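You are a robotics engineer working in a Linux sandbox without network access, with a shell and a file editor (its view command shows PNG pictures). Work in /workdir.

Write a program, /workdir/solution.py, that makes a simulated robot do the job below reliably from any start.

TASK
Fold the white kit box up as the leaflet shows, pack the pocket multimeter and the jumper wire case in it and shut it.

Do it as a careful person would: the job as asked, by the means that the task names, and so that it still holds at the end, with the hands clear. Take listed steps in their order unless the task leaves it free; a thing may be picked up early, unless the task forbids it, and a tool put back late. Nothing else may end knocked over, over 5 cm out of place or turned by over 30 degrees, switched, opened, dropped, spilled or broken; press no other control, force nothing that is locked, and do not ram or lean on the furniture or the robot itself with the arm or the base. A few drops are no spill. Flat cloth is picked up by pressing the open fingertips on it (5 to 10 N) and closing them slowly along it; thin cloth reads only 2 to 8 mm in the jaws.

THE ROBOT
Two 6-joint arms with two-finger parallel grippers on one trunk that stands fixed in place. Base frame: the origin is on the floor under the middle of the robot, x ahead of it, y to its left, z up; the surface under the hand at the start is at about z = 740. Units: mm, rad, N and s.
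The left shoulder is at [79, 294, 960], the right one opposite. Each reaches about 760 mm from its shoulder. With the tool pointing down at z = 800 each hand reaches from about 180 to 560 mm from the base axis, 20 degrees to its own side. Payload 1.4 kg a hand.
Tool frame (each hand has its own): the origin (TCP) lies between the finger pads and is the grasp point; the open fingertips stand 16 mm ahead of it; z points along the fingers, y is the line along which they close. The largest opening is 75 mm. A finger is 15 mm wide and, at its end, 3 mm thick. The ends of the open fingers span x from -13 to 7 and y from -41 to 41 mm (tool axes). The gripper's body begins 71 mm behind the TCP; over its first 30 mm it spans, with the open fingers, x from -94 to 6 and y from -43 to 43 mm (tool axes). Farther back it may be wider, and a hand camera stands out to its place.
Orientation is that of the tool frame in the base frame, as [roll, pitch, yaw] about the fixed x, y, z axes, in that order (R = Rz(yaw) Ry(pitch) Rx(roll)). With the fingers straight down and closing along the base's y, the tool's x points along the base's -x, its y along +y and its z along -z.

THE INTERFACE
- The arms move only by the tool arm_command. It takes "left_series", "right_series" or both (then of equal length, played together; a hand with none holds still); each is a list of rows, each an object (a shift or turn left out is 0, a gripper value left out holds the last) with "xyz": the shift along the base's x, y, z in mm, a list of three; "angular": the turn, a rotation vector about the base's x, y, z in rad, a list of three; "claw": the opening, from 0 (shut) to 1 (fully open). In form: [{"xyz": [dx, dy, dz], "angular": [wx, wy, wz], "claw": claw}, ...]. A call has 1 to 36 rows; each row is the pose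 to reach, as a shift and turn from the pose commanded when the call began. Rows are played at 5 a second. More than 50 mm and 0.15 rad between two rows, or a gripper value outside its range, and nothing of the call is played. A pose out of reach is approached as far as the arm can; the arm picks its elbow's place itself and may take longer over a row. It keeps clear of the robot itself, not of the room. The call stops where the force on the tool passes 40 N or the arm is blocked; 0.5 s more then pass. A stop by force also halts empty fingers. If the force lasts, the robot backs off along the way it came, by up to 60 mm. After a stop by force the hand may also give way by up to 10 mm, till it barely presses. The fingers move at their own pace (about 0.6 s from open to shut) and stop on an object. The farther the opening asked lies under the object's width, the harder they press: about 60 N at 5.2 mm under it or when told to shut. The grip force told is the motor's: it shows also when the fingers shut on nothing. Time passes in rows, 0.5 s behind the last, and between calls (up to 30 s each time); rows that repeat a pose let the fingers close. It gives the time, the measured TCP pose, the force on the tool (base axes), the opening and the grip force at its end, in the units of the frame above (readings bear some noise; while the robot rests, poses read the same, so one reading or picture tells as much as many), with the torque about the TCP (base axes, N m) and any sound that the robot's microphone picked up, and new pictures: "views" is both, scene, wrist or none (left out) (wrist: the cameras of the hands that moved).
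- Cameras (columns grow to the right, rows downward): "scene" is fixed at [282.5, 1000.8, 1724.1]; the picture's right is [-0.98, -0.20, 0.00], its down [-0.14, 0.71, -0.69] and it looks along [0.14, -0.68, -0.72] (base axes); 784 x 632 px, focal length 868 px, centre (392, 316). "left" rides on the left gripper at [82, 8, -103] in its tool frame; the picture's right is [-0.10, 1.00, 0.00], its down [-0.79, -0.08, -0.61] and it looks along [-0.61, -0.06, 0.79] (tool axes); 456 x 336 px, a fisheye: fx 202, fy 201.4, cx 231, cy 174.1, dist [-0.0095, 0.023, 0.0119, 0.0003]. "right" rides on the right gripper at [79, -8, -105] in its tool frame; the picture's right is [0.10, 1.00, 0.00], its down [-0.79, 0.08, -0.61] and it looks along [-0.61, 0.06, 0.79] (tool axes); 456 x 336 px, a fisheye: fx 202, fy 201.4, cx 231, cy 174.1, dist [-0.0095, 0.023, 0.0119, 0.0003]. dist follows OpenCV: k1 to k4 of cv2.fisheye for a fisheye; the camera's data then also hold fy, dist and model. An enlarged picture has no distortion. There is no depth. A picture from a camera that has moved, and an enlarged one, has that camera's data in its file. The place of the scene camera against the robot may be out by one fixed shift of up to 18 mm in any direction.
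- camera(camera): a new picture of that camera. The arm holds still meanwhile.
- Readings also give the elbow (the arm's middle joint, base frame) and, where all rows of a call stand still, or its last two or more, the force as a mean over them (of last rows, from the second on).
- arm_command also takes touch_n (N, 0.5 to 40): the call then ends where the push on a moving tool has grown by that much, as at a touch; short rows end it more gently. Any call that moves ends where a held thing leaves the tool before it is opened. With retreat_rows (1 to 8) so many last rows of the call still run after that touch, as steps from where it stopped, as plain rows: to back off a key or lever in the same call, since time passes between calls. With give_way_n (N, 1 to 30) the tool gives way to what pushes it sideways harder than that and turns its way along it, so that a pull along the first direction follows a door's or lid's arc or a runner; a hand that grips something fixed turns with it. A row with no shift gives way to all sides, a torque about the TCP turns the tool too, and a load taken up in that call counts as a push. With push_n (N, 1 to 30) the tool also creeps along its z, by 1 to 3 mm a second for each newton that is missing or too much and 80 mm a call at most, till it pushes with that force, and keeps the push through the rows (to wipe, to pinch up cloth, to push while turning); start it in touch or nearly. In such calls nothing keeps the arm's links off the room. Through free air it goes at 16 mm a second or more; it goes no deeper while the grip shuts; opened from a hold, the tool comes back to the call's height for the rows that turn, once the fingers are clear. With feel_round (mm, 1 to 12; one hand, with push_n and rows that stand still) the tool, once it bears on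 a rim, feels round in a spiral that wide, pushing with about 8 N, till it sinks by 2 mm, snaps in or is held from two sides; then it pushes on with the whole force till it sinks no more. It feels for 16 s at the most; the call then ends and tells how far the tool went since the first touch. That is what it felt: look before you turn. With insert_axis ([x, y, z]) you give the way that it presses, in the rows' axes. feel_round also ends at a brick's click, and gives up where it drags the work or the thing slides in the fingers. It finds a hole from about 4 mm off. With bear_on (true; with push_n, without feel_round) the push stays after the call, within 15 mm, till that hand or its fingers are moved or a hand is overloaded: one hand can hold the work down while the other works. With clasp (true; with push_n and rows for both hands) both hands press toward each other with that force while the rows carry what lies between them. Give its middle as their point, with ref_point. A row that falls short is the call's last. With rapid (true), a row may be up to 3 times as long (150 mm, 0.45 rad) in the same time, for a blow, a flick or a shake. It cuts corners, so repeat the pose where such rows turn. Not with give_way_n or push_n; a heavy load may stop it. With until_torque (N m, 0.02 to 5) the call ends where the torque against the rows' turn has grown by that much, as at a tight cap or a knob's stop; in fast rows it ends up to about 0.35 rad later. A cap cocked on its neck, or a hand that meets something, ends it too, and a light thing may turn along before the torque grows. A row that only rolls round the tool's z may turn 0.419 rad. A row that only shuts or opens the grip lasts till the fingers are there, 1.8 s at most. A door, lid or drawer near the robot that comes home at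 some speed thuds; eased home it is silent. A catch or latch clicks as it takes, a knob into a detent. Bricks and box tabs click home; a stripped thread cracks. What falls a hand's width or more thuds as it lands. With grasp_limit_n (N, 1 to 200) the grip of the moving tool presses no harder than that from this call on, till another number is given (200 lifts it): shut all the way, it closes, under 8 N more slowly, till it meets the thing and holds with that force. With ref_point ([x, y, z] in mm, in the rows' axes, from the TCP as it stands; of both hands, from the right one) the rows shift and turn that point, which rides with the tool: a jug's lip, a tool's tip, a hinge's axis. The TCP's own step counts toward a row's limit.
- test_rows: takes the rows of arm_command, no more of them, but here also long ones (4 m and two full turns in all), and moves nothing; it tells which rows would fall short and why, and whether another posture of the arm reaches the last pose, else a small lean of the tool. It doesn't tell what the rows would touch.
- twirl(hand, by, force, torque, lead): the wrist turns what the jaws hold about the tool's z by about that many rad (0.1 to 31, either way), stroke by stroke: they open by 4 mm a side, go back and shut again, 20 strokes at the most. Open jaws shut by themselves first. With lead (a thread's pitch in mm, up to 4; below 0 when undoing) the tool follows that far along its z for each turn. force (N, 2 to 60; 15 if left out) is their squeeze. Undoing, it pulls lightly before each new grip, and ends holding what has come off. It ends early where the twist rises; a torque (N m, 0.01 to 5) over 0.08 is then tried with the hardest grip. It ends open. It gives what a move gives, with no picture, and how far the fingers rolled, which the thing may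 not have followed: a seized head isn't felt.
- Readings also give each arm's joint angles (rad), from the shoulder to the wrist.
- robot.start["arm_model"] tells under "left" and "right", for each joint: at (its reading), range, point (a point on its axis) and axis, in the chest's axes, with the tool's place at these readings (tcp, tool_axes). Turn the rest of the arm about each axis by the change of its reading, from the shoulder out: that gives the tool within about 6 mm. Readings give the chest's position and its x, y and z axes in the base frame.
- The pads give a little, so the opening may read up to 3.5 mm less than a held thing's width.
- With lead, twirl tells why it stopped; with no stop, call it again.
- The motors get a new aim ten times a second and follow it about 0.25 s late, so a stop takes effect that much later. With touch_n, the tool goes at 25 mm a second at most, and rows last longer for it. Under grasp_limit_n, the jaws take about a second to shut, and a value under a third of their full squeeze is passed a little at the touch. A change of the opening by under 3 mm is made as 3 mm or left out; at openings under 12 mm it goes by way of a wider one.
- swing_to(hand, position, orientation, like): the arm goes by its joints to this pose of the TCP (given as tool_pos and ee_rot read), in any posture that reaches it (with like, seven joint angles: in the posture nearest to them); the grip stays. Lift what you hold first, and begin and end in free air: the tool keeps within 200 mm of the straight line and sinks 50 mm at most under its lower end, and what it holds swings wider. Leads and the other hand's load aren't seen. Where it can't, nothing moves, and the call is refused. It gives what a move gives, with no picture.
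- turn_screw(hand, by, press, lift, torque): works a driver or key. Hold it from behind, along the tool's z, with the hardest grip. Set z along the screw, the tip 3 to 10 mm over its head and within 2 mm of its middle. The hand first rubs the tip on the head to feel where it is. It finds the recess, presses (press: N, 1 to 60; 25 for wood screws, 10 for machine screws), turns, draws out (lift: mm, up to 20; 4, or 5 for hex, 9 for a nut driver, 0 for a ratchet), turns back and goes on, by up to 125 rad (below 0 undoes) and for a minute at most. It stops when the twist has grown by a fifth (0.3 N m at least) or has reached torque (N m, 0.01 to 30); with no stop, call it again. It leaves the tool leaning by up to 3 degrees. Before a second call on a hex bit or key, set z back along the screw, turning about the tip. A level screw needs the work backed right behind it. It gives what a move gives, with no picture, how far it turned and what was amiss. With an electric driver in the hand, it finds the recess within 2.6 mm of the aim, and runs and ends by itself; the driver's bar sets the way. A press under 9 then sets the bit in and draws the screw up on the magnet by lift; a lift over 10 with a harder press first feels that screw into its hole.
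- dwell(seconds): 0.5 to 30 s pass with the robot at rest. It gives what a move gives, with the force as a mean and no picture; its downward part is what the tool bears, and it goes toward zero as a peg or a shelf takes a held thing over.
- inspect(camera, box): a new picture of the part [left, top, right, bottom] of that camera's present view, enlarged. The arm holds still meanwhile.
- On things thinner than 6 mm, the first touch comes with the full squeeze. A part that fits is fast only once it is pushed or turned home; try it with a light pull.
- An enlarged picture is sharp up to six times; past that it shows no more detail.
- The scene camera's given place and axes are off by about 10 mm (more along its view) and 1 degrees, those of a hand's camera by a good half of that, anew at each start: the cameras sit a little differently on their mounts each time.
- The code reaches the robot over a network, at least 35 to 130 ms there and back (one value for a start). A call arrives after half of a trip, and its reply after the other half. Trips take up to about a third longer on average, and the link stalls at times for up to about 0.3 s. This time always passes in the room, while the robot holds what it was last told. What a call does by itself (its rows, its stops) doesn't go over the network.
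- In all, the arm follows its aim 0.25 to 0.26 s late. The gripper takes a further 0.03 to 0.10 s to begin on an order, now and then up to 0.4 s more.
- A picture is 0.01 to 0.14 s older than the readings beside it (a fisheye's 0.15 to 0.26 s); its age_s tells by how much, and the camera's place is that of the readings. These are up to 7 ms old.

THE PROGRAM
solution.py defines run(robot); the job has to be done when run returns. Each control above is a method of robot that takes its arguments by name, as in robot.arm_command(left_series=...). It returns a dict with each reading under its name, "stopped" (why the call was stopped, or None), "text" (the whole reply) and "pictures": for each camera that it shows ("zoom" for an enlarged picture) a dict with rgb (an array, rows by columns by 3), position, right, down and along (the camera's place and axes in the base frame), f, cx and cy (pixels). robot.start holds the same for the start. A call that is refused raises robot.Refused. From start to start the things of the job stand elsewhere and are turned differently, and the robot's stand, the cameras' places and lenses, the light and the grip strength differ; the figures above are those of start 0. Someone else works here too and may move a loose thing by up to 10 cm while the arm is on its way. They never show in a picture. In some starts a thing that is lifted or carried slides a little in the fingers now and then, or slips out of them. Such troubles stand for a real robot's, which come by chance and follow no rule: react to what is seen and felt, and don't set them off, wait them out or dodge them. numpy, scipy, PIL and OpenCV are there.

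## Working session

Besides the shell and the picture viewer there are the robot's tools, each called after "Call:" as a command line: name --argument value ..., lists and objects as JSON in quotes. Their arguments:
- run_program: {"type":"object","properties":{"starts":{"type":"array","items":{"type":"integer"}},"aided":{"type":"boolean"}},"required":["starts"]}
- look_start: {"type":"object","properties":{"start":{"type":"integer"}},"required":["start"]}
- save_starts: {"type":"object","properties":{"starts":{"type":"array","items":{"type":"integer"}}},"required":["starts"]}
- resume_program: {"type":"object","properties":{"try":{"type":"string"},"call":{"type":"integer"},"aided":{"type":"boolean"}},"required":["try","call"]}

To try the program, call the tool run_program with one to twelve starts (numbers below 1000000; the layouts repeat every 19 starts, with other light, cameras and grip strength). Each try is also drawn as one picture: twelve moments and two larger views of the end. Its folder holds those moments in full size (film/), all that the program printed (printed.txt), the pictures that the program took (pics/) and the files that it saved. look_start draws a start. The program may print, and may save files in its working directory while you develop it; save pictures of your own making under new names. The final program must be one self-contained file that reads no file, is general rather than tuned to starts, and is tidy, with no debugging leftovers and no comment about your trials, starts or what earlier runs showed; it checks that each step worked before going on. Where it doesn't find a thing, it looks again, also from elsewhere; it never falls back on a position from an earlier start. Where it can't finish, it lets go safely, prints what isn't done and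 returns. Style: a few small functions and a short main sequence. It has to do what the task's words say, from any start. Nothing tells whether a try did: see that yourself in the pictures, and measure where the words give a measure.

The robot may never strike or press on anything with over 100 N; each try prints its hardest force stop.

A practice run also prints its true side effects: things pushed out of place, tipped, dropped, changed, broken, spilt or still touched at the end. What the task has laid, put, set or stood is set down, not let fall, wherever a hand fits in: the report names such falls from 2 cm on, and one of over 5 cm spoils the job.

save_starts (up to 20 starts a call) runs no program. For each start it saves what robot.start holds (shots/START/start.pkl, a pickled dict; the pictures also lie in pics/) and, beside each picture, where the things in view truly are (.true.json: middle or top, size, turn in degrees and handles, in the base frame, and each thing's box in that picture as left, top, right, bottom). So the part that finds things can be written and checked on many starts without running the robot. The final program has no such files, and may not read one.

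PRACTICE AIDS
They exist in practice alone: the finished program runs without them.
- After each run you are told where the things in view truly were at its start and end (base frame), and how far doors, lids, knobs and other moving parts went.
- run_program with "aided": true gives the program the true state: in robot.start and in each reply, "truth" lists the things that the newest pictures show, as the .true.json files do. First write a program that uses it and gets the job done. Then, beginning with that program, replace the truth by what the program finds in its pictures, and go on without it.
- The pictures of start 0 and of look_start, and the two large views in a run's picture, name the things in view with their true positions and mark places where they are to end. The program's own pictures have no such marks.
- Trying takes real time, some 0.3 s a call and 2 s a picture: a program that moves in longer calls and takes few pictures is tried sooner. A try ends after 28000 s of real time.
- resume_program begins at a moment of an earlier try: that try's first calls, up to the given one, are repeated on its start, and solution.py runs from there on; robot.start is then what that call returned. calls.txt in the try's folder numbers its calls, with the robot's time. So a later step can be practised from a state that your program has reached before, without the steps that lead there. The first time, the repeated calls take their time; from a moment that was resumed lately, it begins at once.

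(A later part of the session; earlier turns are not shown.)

```bash
cd /workdir; cat src/c_vision.py
```

```text
# ---------------------------------------------------------------- seeing

class Picture:
    """What a hand's fisheye camera shows. Its frame is where the camera is taken to be."""

    def __init__(self, rig, hand):
        rig.wait(0.5)
        data = rig.robot.camera(camera=hand)['pictures'][hand]
        self.hand, self.readings = hand, {h: (arm.reading, arm.width) for h, arm in rig.arms.items()}
        self.rgb = cv2.GaussianBlur(data['rgb'].astype('f4'), (0, 0), 0.6)
        _, self.table_level, blue = np.median(np.vstack([self.rgb[greenness(*self.rgb.T).T > 0.9], (62, 90, 83)]), 0)
        self.rgb[..., 2] *= 0.92 * self.table_level / blue
        self.focal, self.centre = np.array([data['f'], data['fy']]), np.array([data['cx'], data['cy']]) - 0.5
        self.distortion = np.r_[data['dist'][::-1], 1]
        axes = Rotation.from_matrix(np.array([data['right'], data['down'], data['along']]).T).as_matrix()
        self.frame = pose(axes, data['position'])
        self.mount = inverse(rig.arms[hand].reading) @ self.frame
        self.errors = None  # of its arm in this posture, once they are known

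    def place(self, rig, errors=None):
        """Work out where the camera was, and what of the arms stood in its view."""
        balls, errors = [], self.errors if errors is None else errors
        for hand, (reading, width) in self.readings.items():
            T = true_pose(hand, reading, errors if hand == self.hand and errors is not None else rig.belief.errors(hand))
            balls.append(arm_balls(hand, joints_for(hand, T), width))
            if hand == self.hand:
                self.frame = T @ rig.arms[hand].mount
                balls[-1] = balls[-1][:GRIPPER_BALLS - 4]
        self.eye, self.balls = self.frame[:3, 3], np.vstack(balls) + (0, 0, 0, 3)
        return self

    def pixels(self, points, frame=None):
        local = apply(inverse(self.frame if frame is None else frame), points)
        radius = np.hypot(local[..., :1], local[..., 1:2]) + 1e-9
        angle = np.minimum(np.arctan2(radius, local[..., 2:]), 1.5)
        return self.centre + self.focal * local[..., :2] / radius * angle * np.polyval(self.distortion, angle ** 2)

    def within(self, pixels):
        return (np.abs(pixels - (228, 168)) < (226, 166)).all(-1) & (np.linalg.norm(pixels - self.centre, axis=-1) < 222)

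    def shows(self, points):
        far, centres = np.linalg.norm(points - self.eye, axis=-1, keepdims=True), self.balls[:, :3] - self.eye
        depth = (points - self.eye) / far @ centres.T
        hidden = ((centres ** 2).sum(1) - depth ** 2 < self.balls[:, 3] ** 2) & (depth > 0) & (depth < far)
        return self.within(self.pixels(points)) & ~hidden.any(-1)

    def colours(self, pixels):
        """Red, green and blue at these pixels."""
        return np.moveaxis(cv2.remap(self.rgb, pixels.astype('f4'), None, cv2.INTER_LINEAR), -1, 0) * self.within(pixels)

    def whiteness(self, red, green, blue):
        return (1 - greenness(red, green, blue)) * (red > 0.6 * self.table_level)


def greenness(red, green, blue):
    """1 on the table, 0 on anything grey, white or blue."""
    return np.clip(((green - red) / (green + red + 1) - 0.03) / 0.08, 0, 1) * (blue < 1.15 * green)


FINGER_MARKS = np.array([(4.5, -39.4, 13.9), (6.5, -61.0, -63.0), (4.5, 39.4, 13.9), (2.8, 62.5, -69.6)])  # left hand


def mounting(pictures):
    """How a camera sits on its hand, from where the open fingers' tips and outer corners show.

    The fingers are what stays dark in all the pictures."""
    first = pictures[0]
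    light = np.max([p.rgb[..., 1] + 3 * np.maximum(p.rgb[..., 1] - p.rgb[..., 0], 0) for p in pictures], 0)
    light = cv2.resize(light, None, fx=4, fy=4)
    finger, around = np.percentile(light[560:1200, 320:1520], (15, 75))
    parts = cv2.connectedComponents(np.uint8(light < 0.6 * finger + 0.4 * around))[1]
    dark = (np.argwhere(parts[:1160] == parts[-1, 920])[:, ::-1] - 1.5) / 4
    marks = FINGER_MARKS if first.hand == 'left' else FINGER_MARKS[[2, 3, 0, 1]] * (1, -1, 1)
    seen = []
    for side, way in ((-1, (0, -1)), (-1, (-1, 0)), (1, (0, -1)), (1, (1, 0))):
        half = dark[side * (dark[:, 0] - first.centre[0]) > 0]
        seen.append(half[half @ way > (half @ way).max() - 1.5].mean(0))

    def mount(x):
        return first.mount @ pose(rotation(0.008 * x[:3]), 7 * x[3:])

    fit = least_squares(lambda x: np.r_[(first.pixels(marks, mount(x)) - seen).ravel() / 0.4, x], np.zeros(6))
    debug(' mount', first.hand, fit.cost, fit.x)
    return mount(fit.x) if fit.cost < 25 else None


def drawn_blank():
    """The flat blank at two cells a mm: each cell holds the number of its panel, from 1, or 0."""
    sheet = np.zeros((1100, 700), np.uint8)
    for number, panel in enumerate(PANELS.values(), 1):
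        cv2.fillPoly(sheet, [np.int32((panel.outline + SHEET_CORNER) * 32)], number, shift=4)
    return sheet


def blank_edges(spacing=5):
    """Points along the panels' outlines, on both faces: the panel's number, the point, the way along and the way out."""
    edges = []
    for number, panel in enumerate(PANELS.values()):
        sense = np.sign(cv2.contourArea(np.float32(panel.outline), True))
        for a, b in zip(np.array(panel.outline), np.roll(panel.outline, -1, 0)):
            length, along = np.linalg.norm(b - a), np.r_[unit(b - a), 0]
            for distance in np.arange((length / 2 - 2) % spacing + 2, length - 2, spacing):
                edges += [(number, np.r_[a, z] + distance * along, along, sense * cross(along, Z)) for z in (0, CARD)]
    return map(np.array, zip(*edges))


SHEET_CORNER = np.array([175, 210])
SHEET = drawn_blank()
EDGE_PANELS, EDGE_POINTS, EDGE_WAYS, EDGE_NORMALS = blank_edges()


def covered(box, eye, points):
    """Whether the box lies on the lines of sight from the eye through these points."""
    hit = np.zeros(points.shape[:-1], bool)
    for number, frame in enumerate(box.frames.values(), 1):
        start, ways = apply(inverse(frame), eye), (points - eye) @ frame[:3, :3]
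        for height in (0, CARD / 2, CARD):
            far = (height - start[2]) / (ways[..., 2] + 1e-9)
            cells = 2 * (start[:2] + far[..., None] * ways[..., :2] + SHEET_CORNER) + 0.5
            cells = np.clip(cells, 0, (699, 1099)).astype(int)
            hit |= (SHEET[cells[..., 1], cells[..., 0]] == number) & (far > 0)
    return hit


def edge_points(box, edges=slice(None), beside=0):
    frames = np.array(list(box.frames.values()))[EDGE_PANELS[edges]]
    return np.einsum('nij,nj->ni', frames[:, :3, :3], (EDGE_POINTS + beside)[edges]) + frames[:, :3, 3]


def bare(rig, eye, points, but=None):
    """Whether the lines of sight through these points go on to the table, past the things on it."""
    if rig.table is None:
        return np.ones(points.shape[:-1], bool)
    ground = eye + (points - eye) * (eye[2] - TABLE) / np.maximum(eye[2] - points[..., 2:], 1)
    hidden = [block.grown(6).covers(eye, ground) for name, block in rig.things.items() if name != but]
    return (on_top(rig.table, ground) > 14) & ~np.any(hidden, 0)


def outline(rig, box, picture):
    """The edge points where the box stands out against the table, with their pixels and the outward normals there."""
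    points, eye = edge_points(box), picture.eye
    faces = (EDGE_POINTS - CARD / 2) * Z
    ways, *sides = (edge_points(box, beside=v) - points for v in (EDGE_WAYS, EDGE_NORMALS, faces))
    outward = np.cross(points - eye, ways)
    square = np.linalg.norm(outward, axis=1) > 0.3 * np.linalg.norm(points - eye, axis=1)
    signs = [np.sign((side * outward).sum(1)) for side in sides]
    outward *= (signs[0] / np.linalg.norm(outward, axis=1))[:, None]
    edges = np.flatnonzero(square & (signs[0] == signs[1]))
    around = points[edges] + np.array([0.7, 2.5, 4])[:, None, None] * outward[edges]
    edges = edges[~covered(box, eye, around).any(0) & picture.shows(around[1]) & bare(rig, eye, around[1])]
    pixels = picture.pixels(points[edges])
    normals = (picture.pixels((points + ways)[edges]) - pixels) @ [[0, -1], [1, 0]]
    normals *= np.sign(((picture.pixels((points + outward)[edges]) - pixels) * normals).sum(1, keepdims=True))
    return edges, pixels, normals / np.linalg.norm(normals, axis=1, keepdims=True)


def card_edges(picture, pixels, normals, reach):
    """How far out along each normal the card gives way to the table, in pixels, and whether it does within reach.

    The card's cut edge is dark, so the change is looked for in hue rather than in brightness."""
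    places = np.arange(-reach.max() - 9, reach.max() + 4, 0.5)
    red, green, blue = picture.colours(pixels[:, None] + places[:, None] * normals[:, None])
    white, table = np.float32(picture.whiteness(red, green, blue)), np.float32(greenness(red, green, blue))
    hue = green - red * np.median(np.r_[green[white > 0.9] / red[white > 0.9], 1])
    white, table = cv2.blur(white, (16, 1)), cv2.blur(table, (4, 1))
    likely = (np.roll(white, 8, 1) > 0.3) & (np.roll(table, 3, 1) < 0.5) & (np.roll(table, -4, 1) > 0.7)
    likely &= np.abs(places) <= reach[:, None]
    rise = np.roll(hue, -2, 1) - np.roll(hue, 2, 1)
    rows, best = np.arange(len(rise)), np.argmax(rise * likely / (1 + (places / reach[:, None]) ** 2), 1)
    before, peak, after = (np.roll(rise, -k, 1)[rows, best] for k in (-1, 0, 1))
    fine = np.clip((before - after) / np.minimum(before - 2 * peak + after, -1e-6) / 4, -0.5, 0.5)
    return places[best] + fine, likely[rows, best] & (peak > 4)


def fit_outline(rig, picture, least=0.5):
    """Correct the belief by the box's outline in a picture. Returns whether at least this share of it was found."""
    belief, hand = rig.belief, picture.hand
    prior = np.r_[belief.mean, np.zeros(6)]
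    spread = block_diag(belief.spread, np.diag(JOINT_SLACK ** 2))
    nudges = np.diag(np.sqrt(np.diag(spread)) / 1000)

    def scene(x):
        errors = x[ARM_PART[hand]] + np.r_[x[-6:], np.zeros(5)]
        return believed_box(x), true_pose(hand, picture.readings[hand][0], errors) @ rig.arms[hand].mount, errors

    x = prior
    for doubt in (3, 3, 2, 1, 0.5, 0.2, 0, 0):
        box, _, errors = scene(x)
        edges, pixels, normals = outline(rig, box, picture.place(rig, errors))
        if len(edges) < 20:
            return False
        slopes = np.array([((picture.pixels(edge_points(box, edges), frame) - pixels) * normals).sum(1) / nudge.sum()
                           for nudge in nudges for box, frame, _ in [scene(x + nudge)]]).T
        reach = np.clip(doubt * np.sqrt((slopes @ spread * slopes).sum(1)), 2.5, 36)
        offsets, found = card_edges(picture, pixels, normals, reach)
        change = np.zeros(len(x))
        for scale in (2, 1, 0.5, 0.25, 0.2):
            weighted = slopes.T * found / (1 + ((offsets - slopes @ change) / (scale * reach)) ** 2)
            certainty = np.linalg.inv(spread) + weighted @ slopes
            change = np.linalg.solve(certainty, weighted @ offsets + np.linalg.solve(spread, prior - x))
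        x = x + change
    fitting = found & (np.abs(offsets - slopes @ change) < 1)
    surprise = np.sqrt((x - prior) @ np.linalg.solve(spread, x - prior))
    debug_fit(picture, pixels, fitting, surprise, offsets - slopes @ change)
    if fitting.mean() < least or surprise > 8:
        return False
    belief.update(x[:-6], np.linalg.inv(certainty)[:-6, :-6])
    picture.errors = scene(x)[2]
    return True


CELL = 3
TABLE_CELLS = np.dstack([*np.mgrid[60:800:CELL, -560:720:CELL], np.full((247, 427), TABLE)])


def table_view(picture):
    """The colours at the table's cells; black where the picture does not show them."""
    shown = cv2.resize(np.uint8(picture.shows(TABLE_CELLS[::4, ::4])), TABLE_CELLS.shape[1::-1]) > 0
    return picture.colours(picture.pixels(TABLE_CELLS)) * shown


def search(pictures, evidence, covers, guess, yaws, size, rim=4):
    """Where on the table a thing's outline matches the evidence best, as x, y and yaw, and how well, up to 1.

    The evidence is 1 for the thing and -1 for the table; covers(frame, eye, points) tells what the thing hides."""
    reach = np.arange(-(size // CELL), size // CELL + 1) * CELL
    points = np.dstack([*np.meshgrid(reach + guess[0], reach + guess[1], indexing='ij'), np.full(2 * reach.shape, TABLE)])
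    ring, best = np.ones((2 * rim + 1,) * 2, np.uint8), (-1, None)
    evidence = [cv2.medianBlur(signs, 5) for signs in evidence]
    for yaw in yaws:
        masks = [np.float32(covers(on_table(*guess[:2], yaw), picture.eye, points)) for picture in pictures]
        match = 1
        for border in (cv2.erode, cv2.dilate):
            patterns = [mask - border(mask, ring) for mask in masks]
            score, seen = (sum(cv2.filter2D(kind(a), -1, kind(b), borderType=cv2.BORDER_CONSTANT)
                               for a, b in zip(evidence, patterns)) for kind in (np.positive, np.abs))
            match = match * np.maximum(score / (seen + np.abs(patterns).sum((1, 2)).max() / 2), 0)
        cell = np.unravel_index(match.argmax(), match.shape)
        best = max(best, (match[cell] ** 0.5, (*TABLE_CELLS[cell][:2], yaw)))
    return best[1], best[0]


def table_outline(pictures):
    """The corners of as much of the table top as has been seen."""
    green = np.uint8(sum(greenness(*table_view(picture)) > 0.9 for picture in pictures) > 0)
    parts, sizes = cv2.connectedComponentsWithStats(cv2.morphologyEx(green, cv2.MORPH_OPEN, np.ones((4, 4))))[1:3]
    return cv2.convexHull(np.float32(TABLE_CELLS[(parts > 0) & (sizes[parts, cv2.CC_STAT_AREA] > 400), :2]))[:, 0]


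def on_top(corners, points):
    """How far the points lie within the table's edges."""
    sides = np.roll(corners, -1, 0) - corners
    inward = sides[:, ::-1] * (-1, 1) / np.linalg.norm(sides, axis=1, keepdims=True)
    return (points[..., :2] @ inward.T - (corners * inward).sum(1)).min(-1)


def white_things(rig, picture, but=None):
    """1 at the table's cells that something white hides, -1 at those that show."""
    colours = table_view(picture.place(rig))
    return np.float32(picture.whiteness(*colours) - greenness(*colours)) * bare(rig, picture.eye, TABLE_CELLS, but)


def find_box(rig, picture, turns):
    """Search a picture for the box, as far as it is believed to be folded, and fit its outline."""
    evidence, angles, before = [white_things(rig, picture)], rig.box.angles, (rig.belief.mean, rig.belief.spread)
    place = rig.belief.mean[PLACE_PART]
    for yaws, rim in ((turns, 7), (np.arange(-3, 4, 2), 4)):
        place, match = search([picture], evidence, lambda frame, eye, points: covered(Box(frame, angles), eye, points),
                              place, place[2] + yaws, 340, rim)
    debug(' box', np.array(place), str(round(match, 2)))
    rig.belief.reset(PLACE_PART, place, (12, 12, 4))
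    if match > 0.15 and fit_outline(rig, picture):
        return True
    rig.belief.update(*before)
    return False


def gauge(rig, picture, name):
    """The angle at which a panel hides just what it does of the table. Where several do, the expected one."""
    evidence, expected = white_things(rig, picture), rig.box.angles[name]
    near = (evidence != 0) & (np.linalg.norm(TABLE_CELLS - rig.box.crease(name)[:3, 3], axis=-1) < 260)
    near &= on_top(rig.table, TABLE_CELLS) > 20
    return max([expected, *range(-18, 121, 6)], key=lambda angle: evidence[near] @ covered(
        rig.box.folded({name: angle}), picture.eye, TABLE_CELLS[near]) - 20 * (angle != expected) - abs(angle - expected) / 5)


def leaflet_at(frame, thickness=150):
    return Block('leaflet', frame @ turn(Y, 27), (0, -210, 0), (thickness, 210, 297))


def find_leaflet(rig, pictures):
    evidence = [white_things(rig, p) * ~covered(rig.box, p.eye, TABLE_CELLS) for p in pictures]
    place = 620, 150, 0
    for turns in (range(-40, 41, 5), range(-6, 7, 2), range(-2, 3)):
        place, match = search(pictures, evidence, lambda frame, eye, points: leaflet_at(frame, 3).covers(eye, points),
                              place, place[2] + np.array(turns), 300)
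    debug(' leaflet', np.array(place), round(match, 2))
    if match > 0.3:
        rig.things['leaflet'] = leaflet_at(on_table(*place))
    return match > 0.3


ITEM_SIZES = {'jumper wire case': (50, 115, 18), 'pocket multimeter': (54, 108, 16)}


def item_at(name, frame):
    width, length, height = ITEM_SIZES[name]
    return Block(name, frame, (-width / 2, -length / 2, 0), (width / 2, length / 2, height))


def find_item(rig, name, pictures):
    """Search the table for an item by its outline. The case has a thin blue rim, which blurs into the table's green."""
    evidence, is_case = [], name == 'jumper wire case'
    for picture in pictures:
        red, green, blue = table_view(picture.place(rig))
        bluish = cv2.blur(np.float32((blue > 1.15 * green) & (blue > 1.35 * red)), (35 if is_case else 21,) * 2) > 0.01
        shown = (green > 0) & bare(rig, picture.eye, TABLE_CELLS, name) & ~covered(rig.box, picture.eye, TABLE_CELLS)
        evidence.append(np.float32(1 - 2 * greenness(red, green, blue)) * shown * (bluish == is_case))

    def covers(frame, eye, points):
        return item_at(name, frame).grown(-2 * is_case).covers(eye, points)

    last = rig.things[name].frame if name in rig.things else on_table(450, -200, 0)
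    place = *last[:2, 3], heading(last)
    for turns in (range(-90, 90, 10), range(-8, 9, 2), range(-2, 3)):
        place, match = search(pictures, evidence, covers, place, place[2] + np.array(turns), 110, rim=3)
    debug(' item', name, np.array(place), str(round(match, 2)))
    if match > 0.44:
        rig.things[name] = item_at(name, on_table(*place))
    return match > 0.44


FACE_CELL = 1.5


def plan_view(picture, frame, size):
    """The pattern that a picture shows in a frame's plane, so far to each side of its origin."""
    x, y = (np.arange(-(half // FACE_CELL), half // FACE_CELL + 1) * FACE_CELL for half in size)
    points = apply(frame, np.dstack(np.meshgrid(x, y, 0, indexing='ij')))
    shades = np.log(np.dstack(picture.colours(picture.pixels(points))) + 20).astype('f4')
    shades += 3 * (shades - shades.mean(-1, keepdims=True))
    return shades - cv2.GaussianBlur(shades, (0, 0), 5)


def face_of(item, picture):
    return plan_view(picture, item.frame @ shift(0, 0, item.high[2]), np.subtract(item.high[:2], 2))


def recognise(item, face, picture, frames, reach):
    """The item in the one of the frames, shifted by up to reach, in which its top looks most like the face; or None."""
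    best, found = 0.62, None
    for frame in frames:
        view = plan_view(picture, frame @ shift(0, 0, item.high[2]), np.add(item.high[:2], reach - 2))
        scores = cv2.matchTemplate(view, face, cv2.TM_CCOEFF_NORMED)
        if scores.max() > best:
            offset = (np.unravel_index(scores.argmax(), scores.shape) - np.array(scores.shape) // 2) * FACE_CELL
            best, found = scores.max(), item._replace(frame=frame @ shift(*offset, 0))
    debug(' recognise', item.name, round(100 * best), found and describe(found.frame))
    return found


def spot(rig, name, picture):
    """Find an item in a picture: in the box by its face, or on the table by its outline."""
    frames = [rig.box.frame @ shift(0, 0, CARD) @ turn(Z, yaw) for yaw in range(0, 360, 4)]
    found = name in rig.faces and recognise(rig.things[name], rig.faces[name], picture.place(rig), frames, 90)
    if found:
        rig.things[name] = found
    return bool(found) or find_item(rig, name, [picture])


def gone(rig, name, picture):
    """Whether a picture shows the table where an item should be."""
    item = rig.things[name]
    points = apply(item.frame, np.mgrid[-0.7:0.7:5j, -0.85:0.85:9j, 1:2].reshape(3, -1).T * item.high)
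    return (greenness(*picture.colours(picture.pixels(points)[None])) * picture.shows(points)).mean() > 0.3


SURVEY_VIEWS = (  # the hand, its place and its pointing
    ('left', (330, 330, 960), (0, 0, 0)), ('left', (370, 100, 970), (180, 20, 180)), ('left', (330, -20, 950), (0, 0, 0)),
    ('left', (330, 120, 900), (0, 0, -90)), ('left', (330, 200, 880), (0, 0, 70)),
    ('right', (330, 50, 880), (0, 0, -30)), ('right', (330, 0, 900), (0, 0, 90)), ('right', (330, -50, 950), (0, 0, 0)),
    ('right', (420, -220, 980), (180, 25, 180)), ('right', (330, -300, 960), (0, 0, 0)))


def survey(rig):
    """Learn how the cameras and the arms stand, and where the blank, the table, the leaflet and the items are."""
    for offset in ((0, 0, 0), (-30, 45, 20), (-30, -45, 20)):
        pictures, rig.table = [], None
        rig.belief.reset(PLACE_PART, (380, 100, 0), 100)
        for hand, place, way in SURVEY_VIEWS:
            rig.park(other(hand))
            rig.travel(hand, Step(pose(pointing(*way), np.add(place, offset)), WIDEST))
            pictures.append(Picture(rig, hand))
        for hand, arm in rig.arms.items():
            arm.mount = mounting([picture for picture in pictures if picture.hand == hand])
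        if any(arm.mount is None for arm in rig.arms.values()):
            continue
        if not any(find_box(rig, picture, np.arange(-48, 49, 6)) for picture in pictures):
            continue
        for picture in pictures:
            fit_outline(rig, picture)
        rig.table = table_outline([picture.place(rig) for picture in pictures[:3] + pictures[-3:]])
        if find_leaflet(rig, pictures[:3]):
            break
    else:
        raise Failed('the box or the leaflet is not to be seen')
    for name in [name for name in ITEM_SIZES if not find_item(rig, name, pictures[-3:])]:
        seek(rig, name)


def vantage(rig, hand, target, distance):
    """Bring a hand's camera to where it sees the target past the fingers, and take a picture."""
    options = []
    for azimuth, tilt, share in itertools.product((90, 125, 160, 55), (0, 15, 30), (1, 0.8)):
        axes = pointing(heading(rig.box.frame) + SIDE[hand] * azimuth, tilt, 180)
        sight = np.array([80, 0, -104]) + distance * share * np.array([-0.21, 0, 0.98])
        options.append((abs(azimuth - 90) / 10 + tilt / 5 + 20 * (1 - share), Step(pose(axes, target - axes @ sight), WIDEST)))
    room = rig.alone if rig.idle(other(hand)) else rig.clearance
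    rig.travel(hand, best_of('look', options, lambda step: room(hand, [step], working=False)))
    return Picture(rig, hand)


def overview(rig, names=()):
    """Look at the box from above, find it anew and read the angles of the named creases. Returns the picture."""
    middle = 0.7 * np.mean([np.mean(PANELS[name].outline, 0)[1] for name in names] or [60])
    for hand in (rig.worker, other(rig.worker)):
        try:
            picture = vantage(rig, hand, apply(rig.box.frame, (0, middle, 0)), 330)
        except NoRoom:
            continue
        rig.belief.loosen()
        if fit_outline(rig, picture, 0.75) or find_box(rig, picture, np.arange(-30, 31, 6)):
            rig.belief.expect({name: gauge(rig, picture, name) for name in names}, 5)
            if fit_outline(rig, picture):
                return picture
        rig.park(hand)
    raise Failed('the box is not to be seen')


def look(rig, hand):
    """Correct the belief, and this hand's aim, by a picture from where the hand stands."""
    picture = Picture(rig, hand)
    rig.belief.loosen()
    if not fit_outline(rig, picture, 0.35):
        raise Failed('the box is not where it was')
    rig.arms[hand].errors = picture.errors
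    debug_look(rig, picture)
    for name in ITEM_SIZES:
        if gone(rig, name, picture):
            rig.astray.add(name)
            raise Failed(f'the {name} is not where it was')


def seek(rig, name):
    """Look for an item where it was last, and then in the box and over the rest of the table."""
    known = [rig.things[name].frame[:3, 3], rig.box.frame[:3, 3]] if name in rig.things else []
    for target in known + [(x, y, TABLE) for x, y in ((420, -250), (540, -200), (300, -300), (400, -100), (480, -350))]:
        with contextlib.suppress(NoRoom):
            if spot(rig, name, vantage(rig, 'right', target, 300)):
                return rig.astray.discard(name)
    raise Failed(f'the {name} is not to be seen')
```

```bash
cd /workdir; cat src/a_geometry.py
```

```text
import contextlib
import itertools
import re
from typing import NamedTuple

import cv2
import numpy as np
from scipy.linalg import block_diag
from scipy.optimize import least_squares
from scipy.spatial.distance import cdist
from scipy.spatial.transform import Rotation

X, Y, Z = np.eye(3)
TABLE = 740.0
HANDS = ('left', 'right')


class Failed(Exception):
    """A step did not work."""


class NoRoom(Failed):
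    """The arms cannot do a step where the things lie now."""


# ---------------------------------------------------------------- poses

def unit(v):
    return np.asarray(v, float) / np.linalg.norm(v)


def cross(a, b):
    return np.array([a[1] * b[2] - a[2] * b[1], a[2] * b[0] - a[0] * b[2], a[0] * b[1] - a[1] * b[0]])


def rotation(vector):
    return cv2.Rodrigues(np.asarray(vector, float))[0]


def rotvec(matrix):
    return Rotation.from_matrix(matrix).as_rotvec()


def pose(axes=np.eye(3), place=(0, 0, 0)):
    T = np.eye(4)
    T[:3, :3], T[:3, 3] = axes, place
    return T


def inverse(T):
    return pose(T[:3, :3].T, -T[:3, :3].T @ T[:3, 3])


def apply(T, points):
    return np.asarray(points, float) @ T[:3, :3].T + T[:3, 3]


def shift(*offset):
    return pose(place=offset)


def turn(axis, degrees, about=(0, 0, 0)):
    R = rotation(np.radians(degrees) * np.asarray(axis, float))
    return pose(R, about - R @ about)


def on_table(x, y, yaw):
    return shift(x, y, TABLE) @ turn(Z, yaw)


def heading(T):
    return np.degrees(np.arctan2(T[1, 0], T[0, 0]))


def blend(A, B, share):
    turned = rotation(rotvec(B[:3, :3] @ A[:3, :3].T) * share)
    return pose(turned @ A[:3, :3], A[:3, 3] + (B[:3, 3] - A[:3, 3]) * share)


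def ray(degrees):
    return np.array([np.cos(np.radians(degrees)), np.sin(np.radians(degrees)), 0])


def pointing(azimuth, tilt, roll):
    """Tool axes: the fingers point down, with the wrist tilted toward the azimuth."""
    return (turn(ray(azimuth + 90), tilt) @ turn(Z, azimuth + roll) @ turn(Y, 180))[:3, :3]


# ---------------------------------------------------------------- the arms

SIDE = {'left': 1, 'right': -1}
UPPER_ARM, FOREARM, FOREARM_BEND, WRIST_LINK, HAND_LENGTH, HAND_OFFSET = 264.0, 252.2, 0.2402, 74.1, 166.0, 44.5
JOINT_RANGE = np.array([[-2.58, 3.01], [-1.53, 2.05], [0.45, 3.05], [-1.535, 1.535], [0.04, 3.10], [-2.05, 2.05]])
JOINT_STIFFNESS = np.array([70, 70, 70, 10, 10, 10]) * 1e3  # N mm per rad
TIP = np.array([-1.5, 0, 16])  # between the fingertips, in the tool frame
WIDEST = 75.0
FIRM = 55  # a limit on the squeeze that lets the gripper use its whole strength, in N


def shoulder(hand):
    return np.array([60, 300 * SIDE[hand], 960.0])


def joints_for(hand, T):
    """Joint angles for a tool pose. The elbow is stretched, and so out of its range, where the pose is too far."""
    x, z = T[:3, 0], T[:3, 2]
    wrist = T[:3, 3] - HAND_LENGTH * z - HAND_OFFSET * x - shoulder(hand)
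    outward = unit(wrist * (1, 1, 0))
    across = cross(Z, outward)
    link = unit(z - (z @ across) * across)
    fore = wrist - WRIST_LINK * link
    reach, height = fore @ outward - 20, fore[2]
    cosine = (reach ** 2 + height ** 2 - UPPER_ARM ** 2 - FOREARM ** 2) / (2 * UPPER_ARM * FOREARM)
    elbow = np.arccos(np.clip(cosine, -1, 1))
    lift = np.arctan2(reach, height) - np.arctan2(FOREARM * np.sin(elbow), UPPER_ARM + FOREARM * np.cos(elbow))
    pitch = np.arctan2(link @ outward, link[2]) % (2 * np.pi)
    x0 = cross(across, link)
    return np.array([-SIDE[hand] * np.arctan2(outward[1], outward[0]), lift, elbow + FOREARM_BEND,
                     pitch - lift - elbow - FOREARM_BEND, np.pi / 2 + SIDE[hand] * np.arcsin(z @ across),
                     -SIDE[hand] * np.arctan2(x @ cross(z, x0), x @ x0)])


def chain(hand, q):
    """The tool pose at these joint angles, with the joints' axes and a point on each."""
    side = SIDE[hand]
    outward = np.array([np.cos(q[0]), -side * np.sin(q[0]), 0])
    across = cross(Z, outward)
    upper, fore, link = (outward * np.sin(a) + Z * np.cos(a) for a in (q[1], q[1] + q[2] - FOREARM_BEND, q[1:4].sum()))
    points = shoulder(hand) + np.cumsum(
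        [0 * Z, 20 * outward, UPPER_ARM * upper, FOREARM * fore, WRIST_LINK * link, 0 * Z], 0)
    z = link * np.sin(q[4]) - side * across * np.cos(q[4])
    x0 = cross(across, link)
    x = x0 * np.cos(q[5]) - side * cross(z, x0) * np.sin(q[5])
    T = pose(np.array([x, cross(z, x), z]).T, points[5] + HAND_LENGTH * z + HAND_OFFSET * x)
    return T, np.array([-side * Z, across, across, across, -side * x0, -side * z]), points


def footing(hand, errors):
    """How an arm's foot is displaced. Its errors are six joint angles, a shift and two tilts."""
    return shift(*shoulder(hand) + errors[6:9]) @ pose(rotation([*errors[9:], 0])) @ shift(*-shoulder(hand))


def true_pose(hand, reading, errors):
    return footing(hand, errors) @ chain(hand, joints_for(hand, reading) + errors[:6])[0]


FINGER_BALLS = np.array([(x, radius, z, radius) for z, radius, xs in (
    (14.4, 1.6, (-7, -1.5, 4)), (6, 2.6, (-11, -4, 3)), (-3, 3.6, (-16, -7, 2.5)), (-14, 4.8, (-23, -11, 1)),
    (-27, 6.2, (-32, -16, 0)), (-42, 8, (-50, -25, -2)), (-58, 11, (-85, -65, -45, -25, -4))) for x in xs])
HAND_BALLS = np.array([(x, y, -80, 10) for x in (-85, -58, -31, -4) for y in (-34, 0, 34)]
                      + [(-44.5, 0, z, 31) for z in (-112, -140, -170)] + [(-82, 0, -100, 15), (92, 0, -115, 20)]
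                      + [(x, 0, -115, 10) for x in (0, 25, 50)])
FINGERTIP_BALLS = 24  # so many of the first balls are the part of the fingers that works on things
GRIPPER_BALLS = 2 * len(FINGER_BALLS) + len(HAND_BALLS)


def arm_fingers(width):
    finger = FINGER_BALLS + (0, width / 2, 0, 0)
    return np.hstack([finger, finger * (1, -1, 1, 1)]).reshape(-1, 4)


def arm_balls(hand, q, width):
    """The arm as balls (x, y, z, radius), from the fingertips to the shoulder."""
    T, axes, points = chain(hand, q)
    balls = np.vstack([arm_fingers(width), HAND_BALLS])
    balls[:, :3] = apply(T, balls[:, :3])
    motor = SIDE[hand] * axes[4]
    links = [(*points[4] + 42 * motor, 33), (*points[4] + 65 * motor, 33),
             (*(points[3] + points[4]) / 2 + 38 * motor, 30), (*points[3], 40), (*points[2], 50)]
    links += [(*points[3] + (points[2] - points[3]) * s, 36) for s in (0.16, 0.32, 0.48, 0.64, 0.8)]
    links += [(*points[2] + (points[1] - points[2]) * s, 38) for s in (0.2, 0.4, 0.6)]
    return np.vstack([balls, links])


class Block(NamedTuple):
    name: str
    frame: np.ndarray
    low: tuple
    high: tuple

    def gaps(self, balls):
        local = (balls[:, :3] - self.frame[:3, 3]) @ self.frame[:3, :3]
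        beyond = np.maximum(self.low - local, local - self.high)
        return np.linalg.norm(np.maximum(beyond, 0), axis=1) + np.minimum(beyond.max(1), 0) - balls[:, 3]

    def grown(self, margin):
        return self._replace(low=np.subtract(self.low, margin), high=np.add(self.high, margin))

    def covers(self, eye, points):
        """Whether the block lies between the eye and these points."""
        start, ways = apply(inverse(self.frame), eye), (points - eye) @ self.frame[:3, :3] + 1e-9
        a, b = (self.low - start) / ways, (self.high - start) / ways
        return np.maximum(np.minimum(a, b).max(-1), 0) < np.minimum(np.maximum(a, b).min(-1), 1)


STAND = (Block('beam', pose(), (-110, -430, 790), (140, 430, 880)), Block('pole', pose(), (-90, -40, 0), (-10, 40, 1800)))
TABLE_TOP = Block('table', pose(), (0, -2000, 0), (2000, 2000, TABLE))


# ---------------------------------------------------------------- the box
# Its frame lies under the middle of the base: y points to the lid, x to the right side.

CARD = 3.0


def mirrored(outline):
    return [(-x, y) for x, y in outline[::-1]]


def symmetric(half):
    return half + mirrored(half)


class Panel(NamedTuple):
    parent: str
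    axis: tuple
    pivot: tuple
    outline: list


SIDE_WALL = [(96.6, -78.2), (143.5, -78.2), (143.5, 78.2), (96.6, 78.2)]
FRONT_EAR = [(98.8, -78.2), (98.8, -137.1), (131.0, -137.1), (141.4, -116.5), (141.4, -78.2)]
BACK_EAR = [(99.5, 78.2), (141.5, 78.2), (141.5, 112.7), (131.2, 132.4), (99.5, 132.4)]
WING = [(91.8, 134.8), (98.3, 136), (106.7, 141.2), (113.6, 149), (122.4, 163.3), (129.9, 178.5), (129.9, 259.9),
        (91.8, 275.3)]
SLOT = [(34.7, -76.8), (70.9, -76.8), (70.9, -72.5), (34.7, -72.5)]
PANELS = {
    'base': Panel(None, None, None, symmetric([(96.6, -81.6), (96.6, 81.6)])),
    'right side': Panel('base', -Y, (96.6, 0), SIDE_WALL),
    'left side': Panel('base', Y, (-96.6, 0), mirrored(SIDE_WALL)),
    'right front ear': Panel('right side', -X, (96.6, -78.2), FRONT_EAR),
    'left front ear': Panel('left side', -X, (-96.6, -78.2), mirrored(FRONT_EAR)),
    'right back ear': Panel('right side', X, (96.6, 78.2), BACK_EAR),
    'left back ear': Panel('left side', X, (-96.6, 78.2), mirrored(BACK_EAR)),
    'front wall': Panel('base', -X, (0, -81.6), symmetric([(97, -128.5), (97, -81.6)])),
    'wall top': Panel('front wall', -X, (0, -128.5), symmetric([(93, -135.3), (93, -128.5)])),
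    'inner wall': Panel('wall top', -X, (0, -135.3), symmetric(
        [(35.5, -179), (37, -182), (69, -182), (70.5, -179), (89.7, -179), (92.8, -135.3)])),
    'back wall': Panel('base', X, (0, 81.6), symmetric([(96.4, 81.6), (96.4, 128.7)])),
    'lid': Panel('back wall', X, (0, 128.7), symmetric([(92.5, 128.7), (92.5, 281.7)])),
    'right lid wing': Panel('lid', -Y, (91.8, 281.7), WING),
    'left lid wing': Panel('lid', Y, (-91.8, 281.7), mirrored(WING)),
    'lid flap': Panel('lid', X, (0, 281.7), symmetric([(86.5, 281.7), (75, 320)])),
}


class Box:
    """Where the box lies and how far each crease is folded, in degrees."""

    def __init__(self, frame, angles=None):
        self.frame = frame
        self.angles = {**dict.fromkeys(list(PANELS)[1:], 0.0), **(angles or {})}
        self.frames = {'base': frame}
        for name, angle in self.angles.items():
            panel = PANELS[name]
            self.frames[name] = self.frames[panel.parent] @ turn(panel.axis, angle, np.r_[panel.pivot, CARD / 2])

    def folded(self, angles):
        return Box(self.frame, {**self.angles, **angles})

    def crease(self, name):
        """A crease's frame: x runs out along the unfolded panel, y is the way it folds, z is its axis."""
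        panel = PANELS[name]
        return self.frames[panel.parent] @ pose(np.array([cross(Z, panel.axis), Z, panel.axis]).T,
                                                (*panel.pivot, CARD / 2))

    def blocks(self, moving=()):
        """The panels as obstacles, but for the moving ones and what hangs on them."""
        left_out, blocks = set(moving), []
        for name, panel in PANELS.items():
            if name in left_out or panel.parent in left_out:
                left_out.add(name)
            else:
                blocks.append(Block(name, self.frames[name], (*np.min(panel.outline, 0), 0),
                                    (*np.max(panel.outline, 0), CARD)))
        return blocks

    def sweep(self, name, angles):
        """The blocks that a panel and what hangs on it pass through as it is folded to these angles."""
        fixed = {block.name for block in self.blocks([name])}
        return [block for angle in angles for block in self.folded({name: angle}).blocks() if block.name not in fixed]


# ---------------------------------------------------------------- what is believed

ARM_ERRORS = np.r_[np.radians([0, 0.5, 0.4, 0, 0, 0]), 0, 0, -4, np.radians([0, -1.1])]
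ARM_DOUBTS = np.r_[np.radians([0.4, 0.6, 0.6, 2.5, 1.5, 3]), 10, 2.5, 3, np.radians([0.25, 0.4])]
JOINT_SLACK = np.radians([0.12, 0.12, 0.12, 0.3, 0.3, 0.3])  # what differs from one posture to the next
ARM_PART, PLACE_PART = {'left': slice(0, 11), 'right': slice(11, 22)}, [22, 23, 24]
CREASE_PART = {name: 25 + k for k, name in enumerate(list(PANELS)[1:])}


def believed_box(values):
    return Box(on_table(*values[PLACE_PART]), {name: values[k] for name, k in CREASE_PART.items()})


class Belief:
    """The arms' errors, the box's place and the creases' angles, as a mean and its covariance."""

    def __init__(self):
        self.update(np.r_[ARM_ERRORS, ARM_ERRORS, np.zeros(17)],
                    np.diag(np.r_[ARM_DOUBTS, ARM_DOUBTS, np.full(17, 0.2)] ** 2))

    def update(self, mean, spread):
        self.mean, self.spread, self.box = mean, spread, believed_box(mean)

    def errors(self, hand):
        return self.mean[ARM_PART[hand]].copy()

    def reset(self, parts, values, doubts):
        mean, spread = self.mean.copy(), self.spread.copy()
        mean[parts] = values
        spread[parts, :] = spread[:, parts] = 0
        spread[parts, parts] = np.square(doubts)
        self.update(mean, spread)

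    def expect(self, angles, doubt=8):
        self.reset([CREASE_PART[name] for name in angles], list(angles.values()), doubt)

    def loosen(self):
        """Allow for the box having slid a little, and for its folds having crept."""
        self.spread += np.diag(np.r_[np.zeros(22), 3, 3, 1, 0.015 * self.mean[25:]] ** 2)
```

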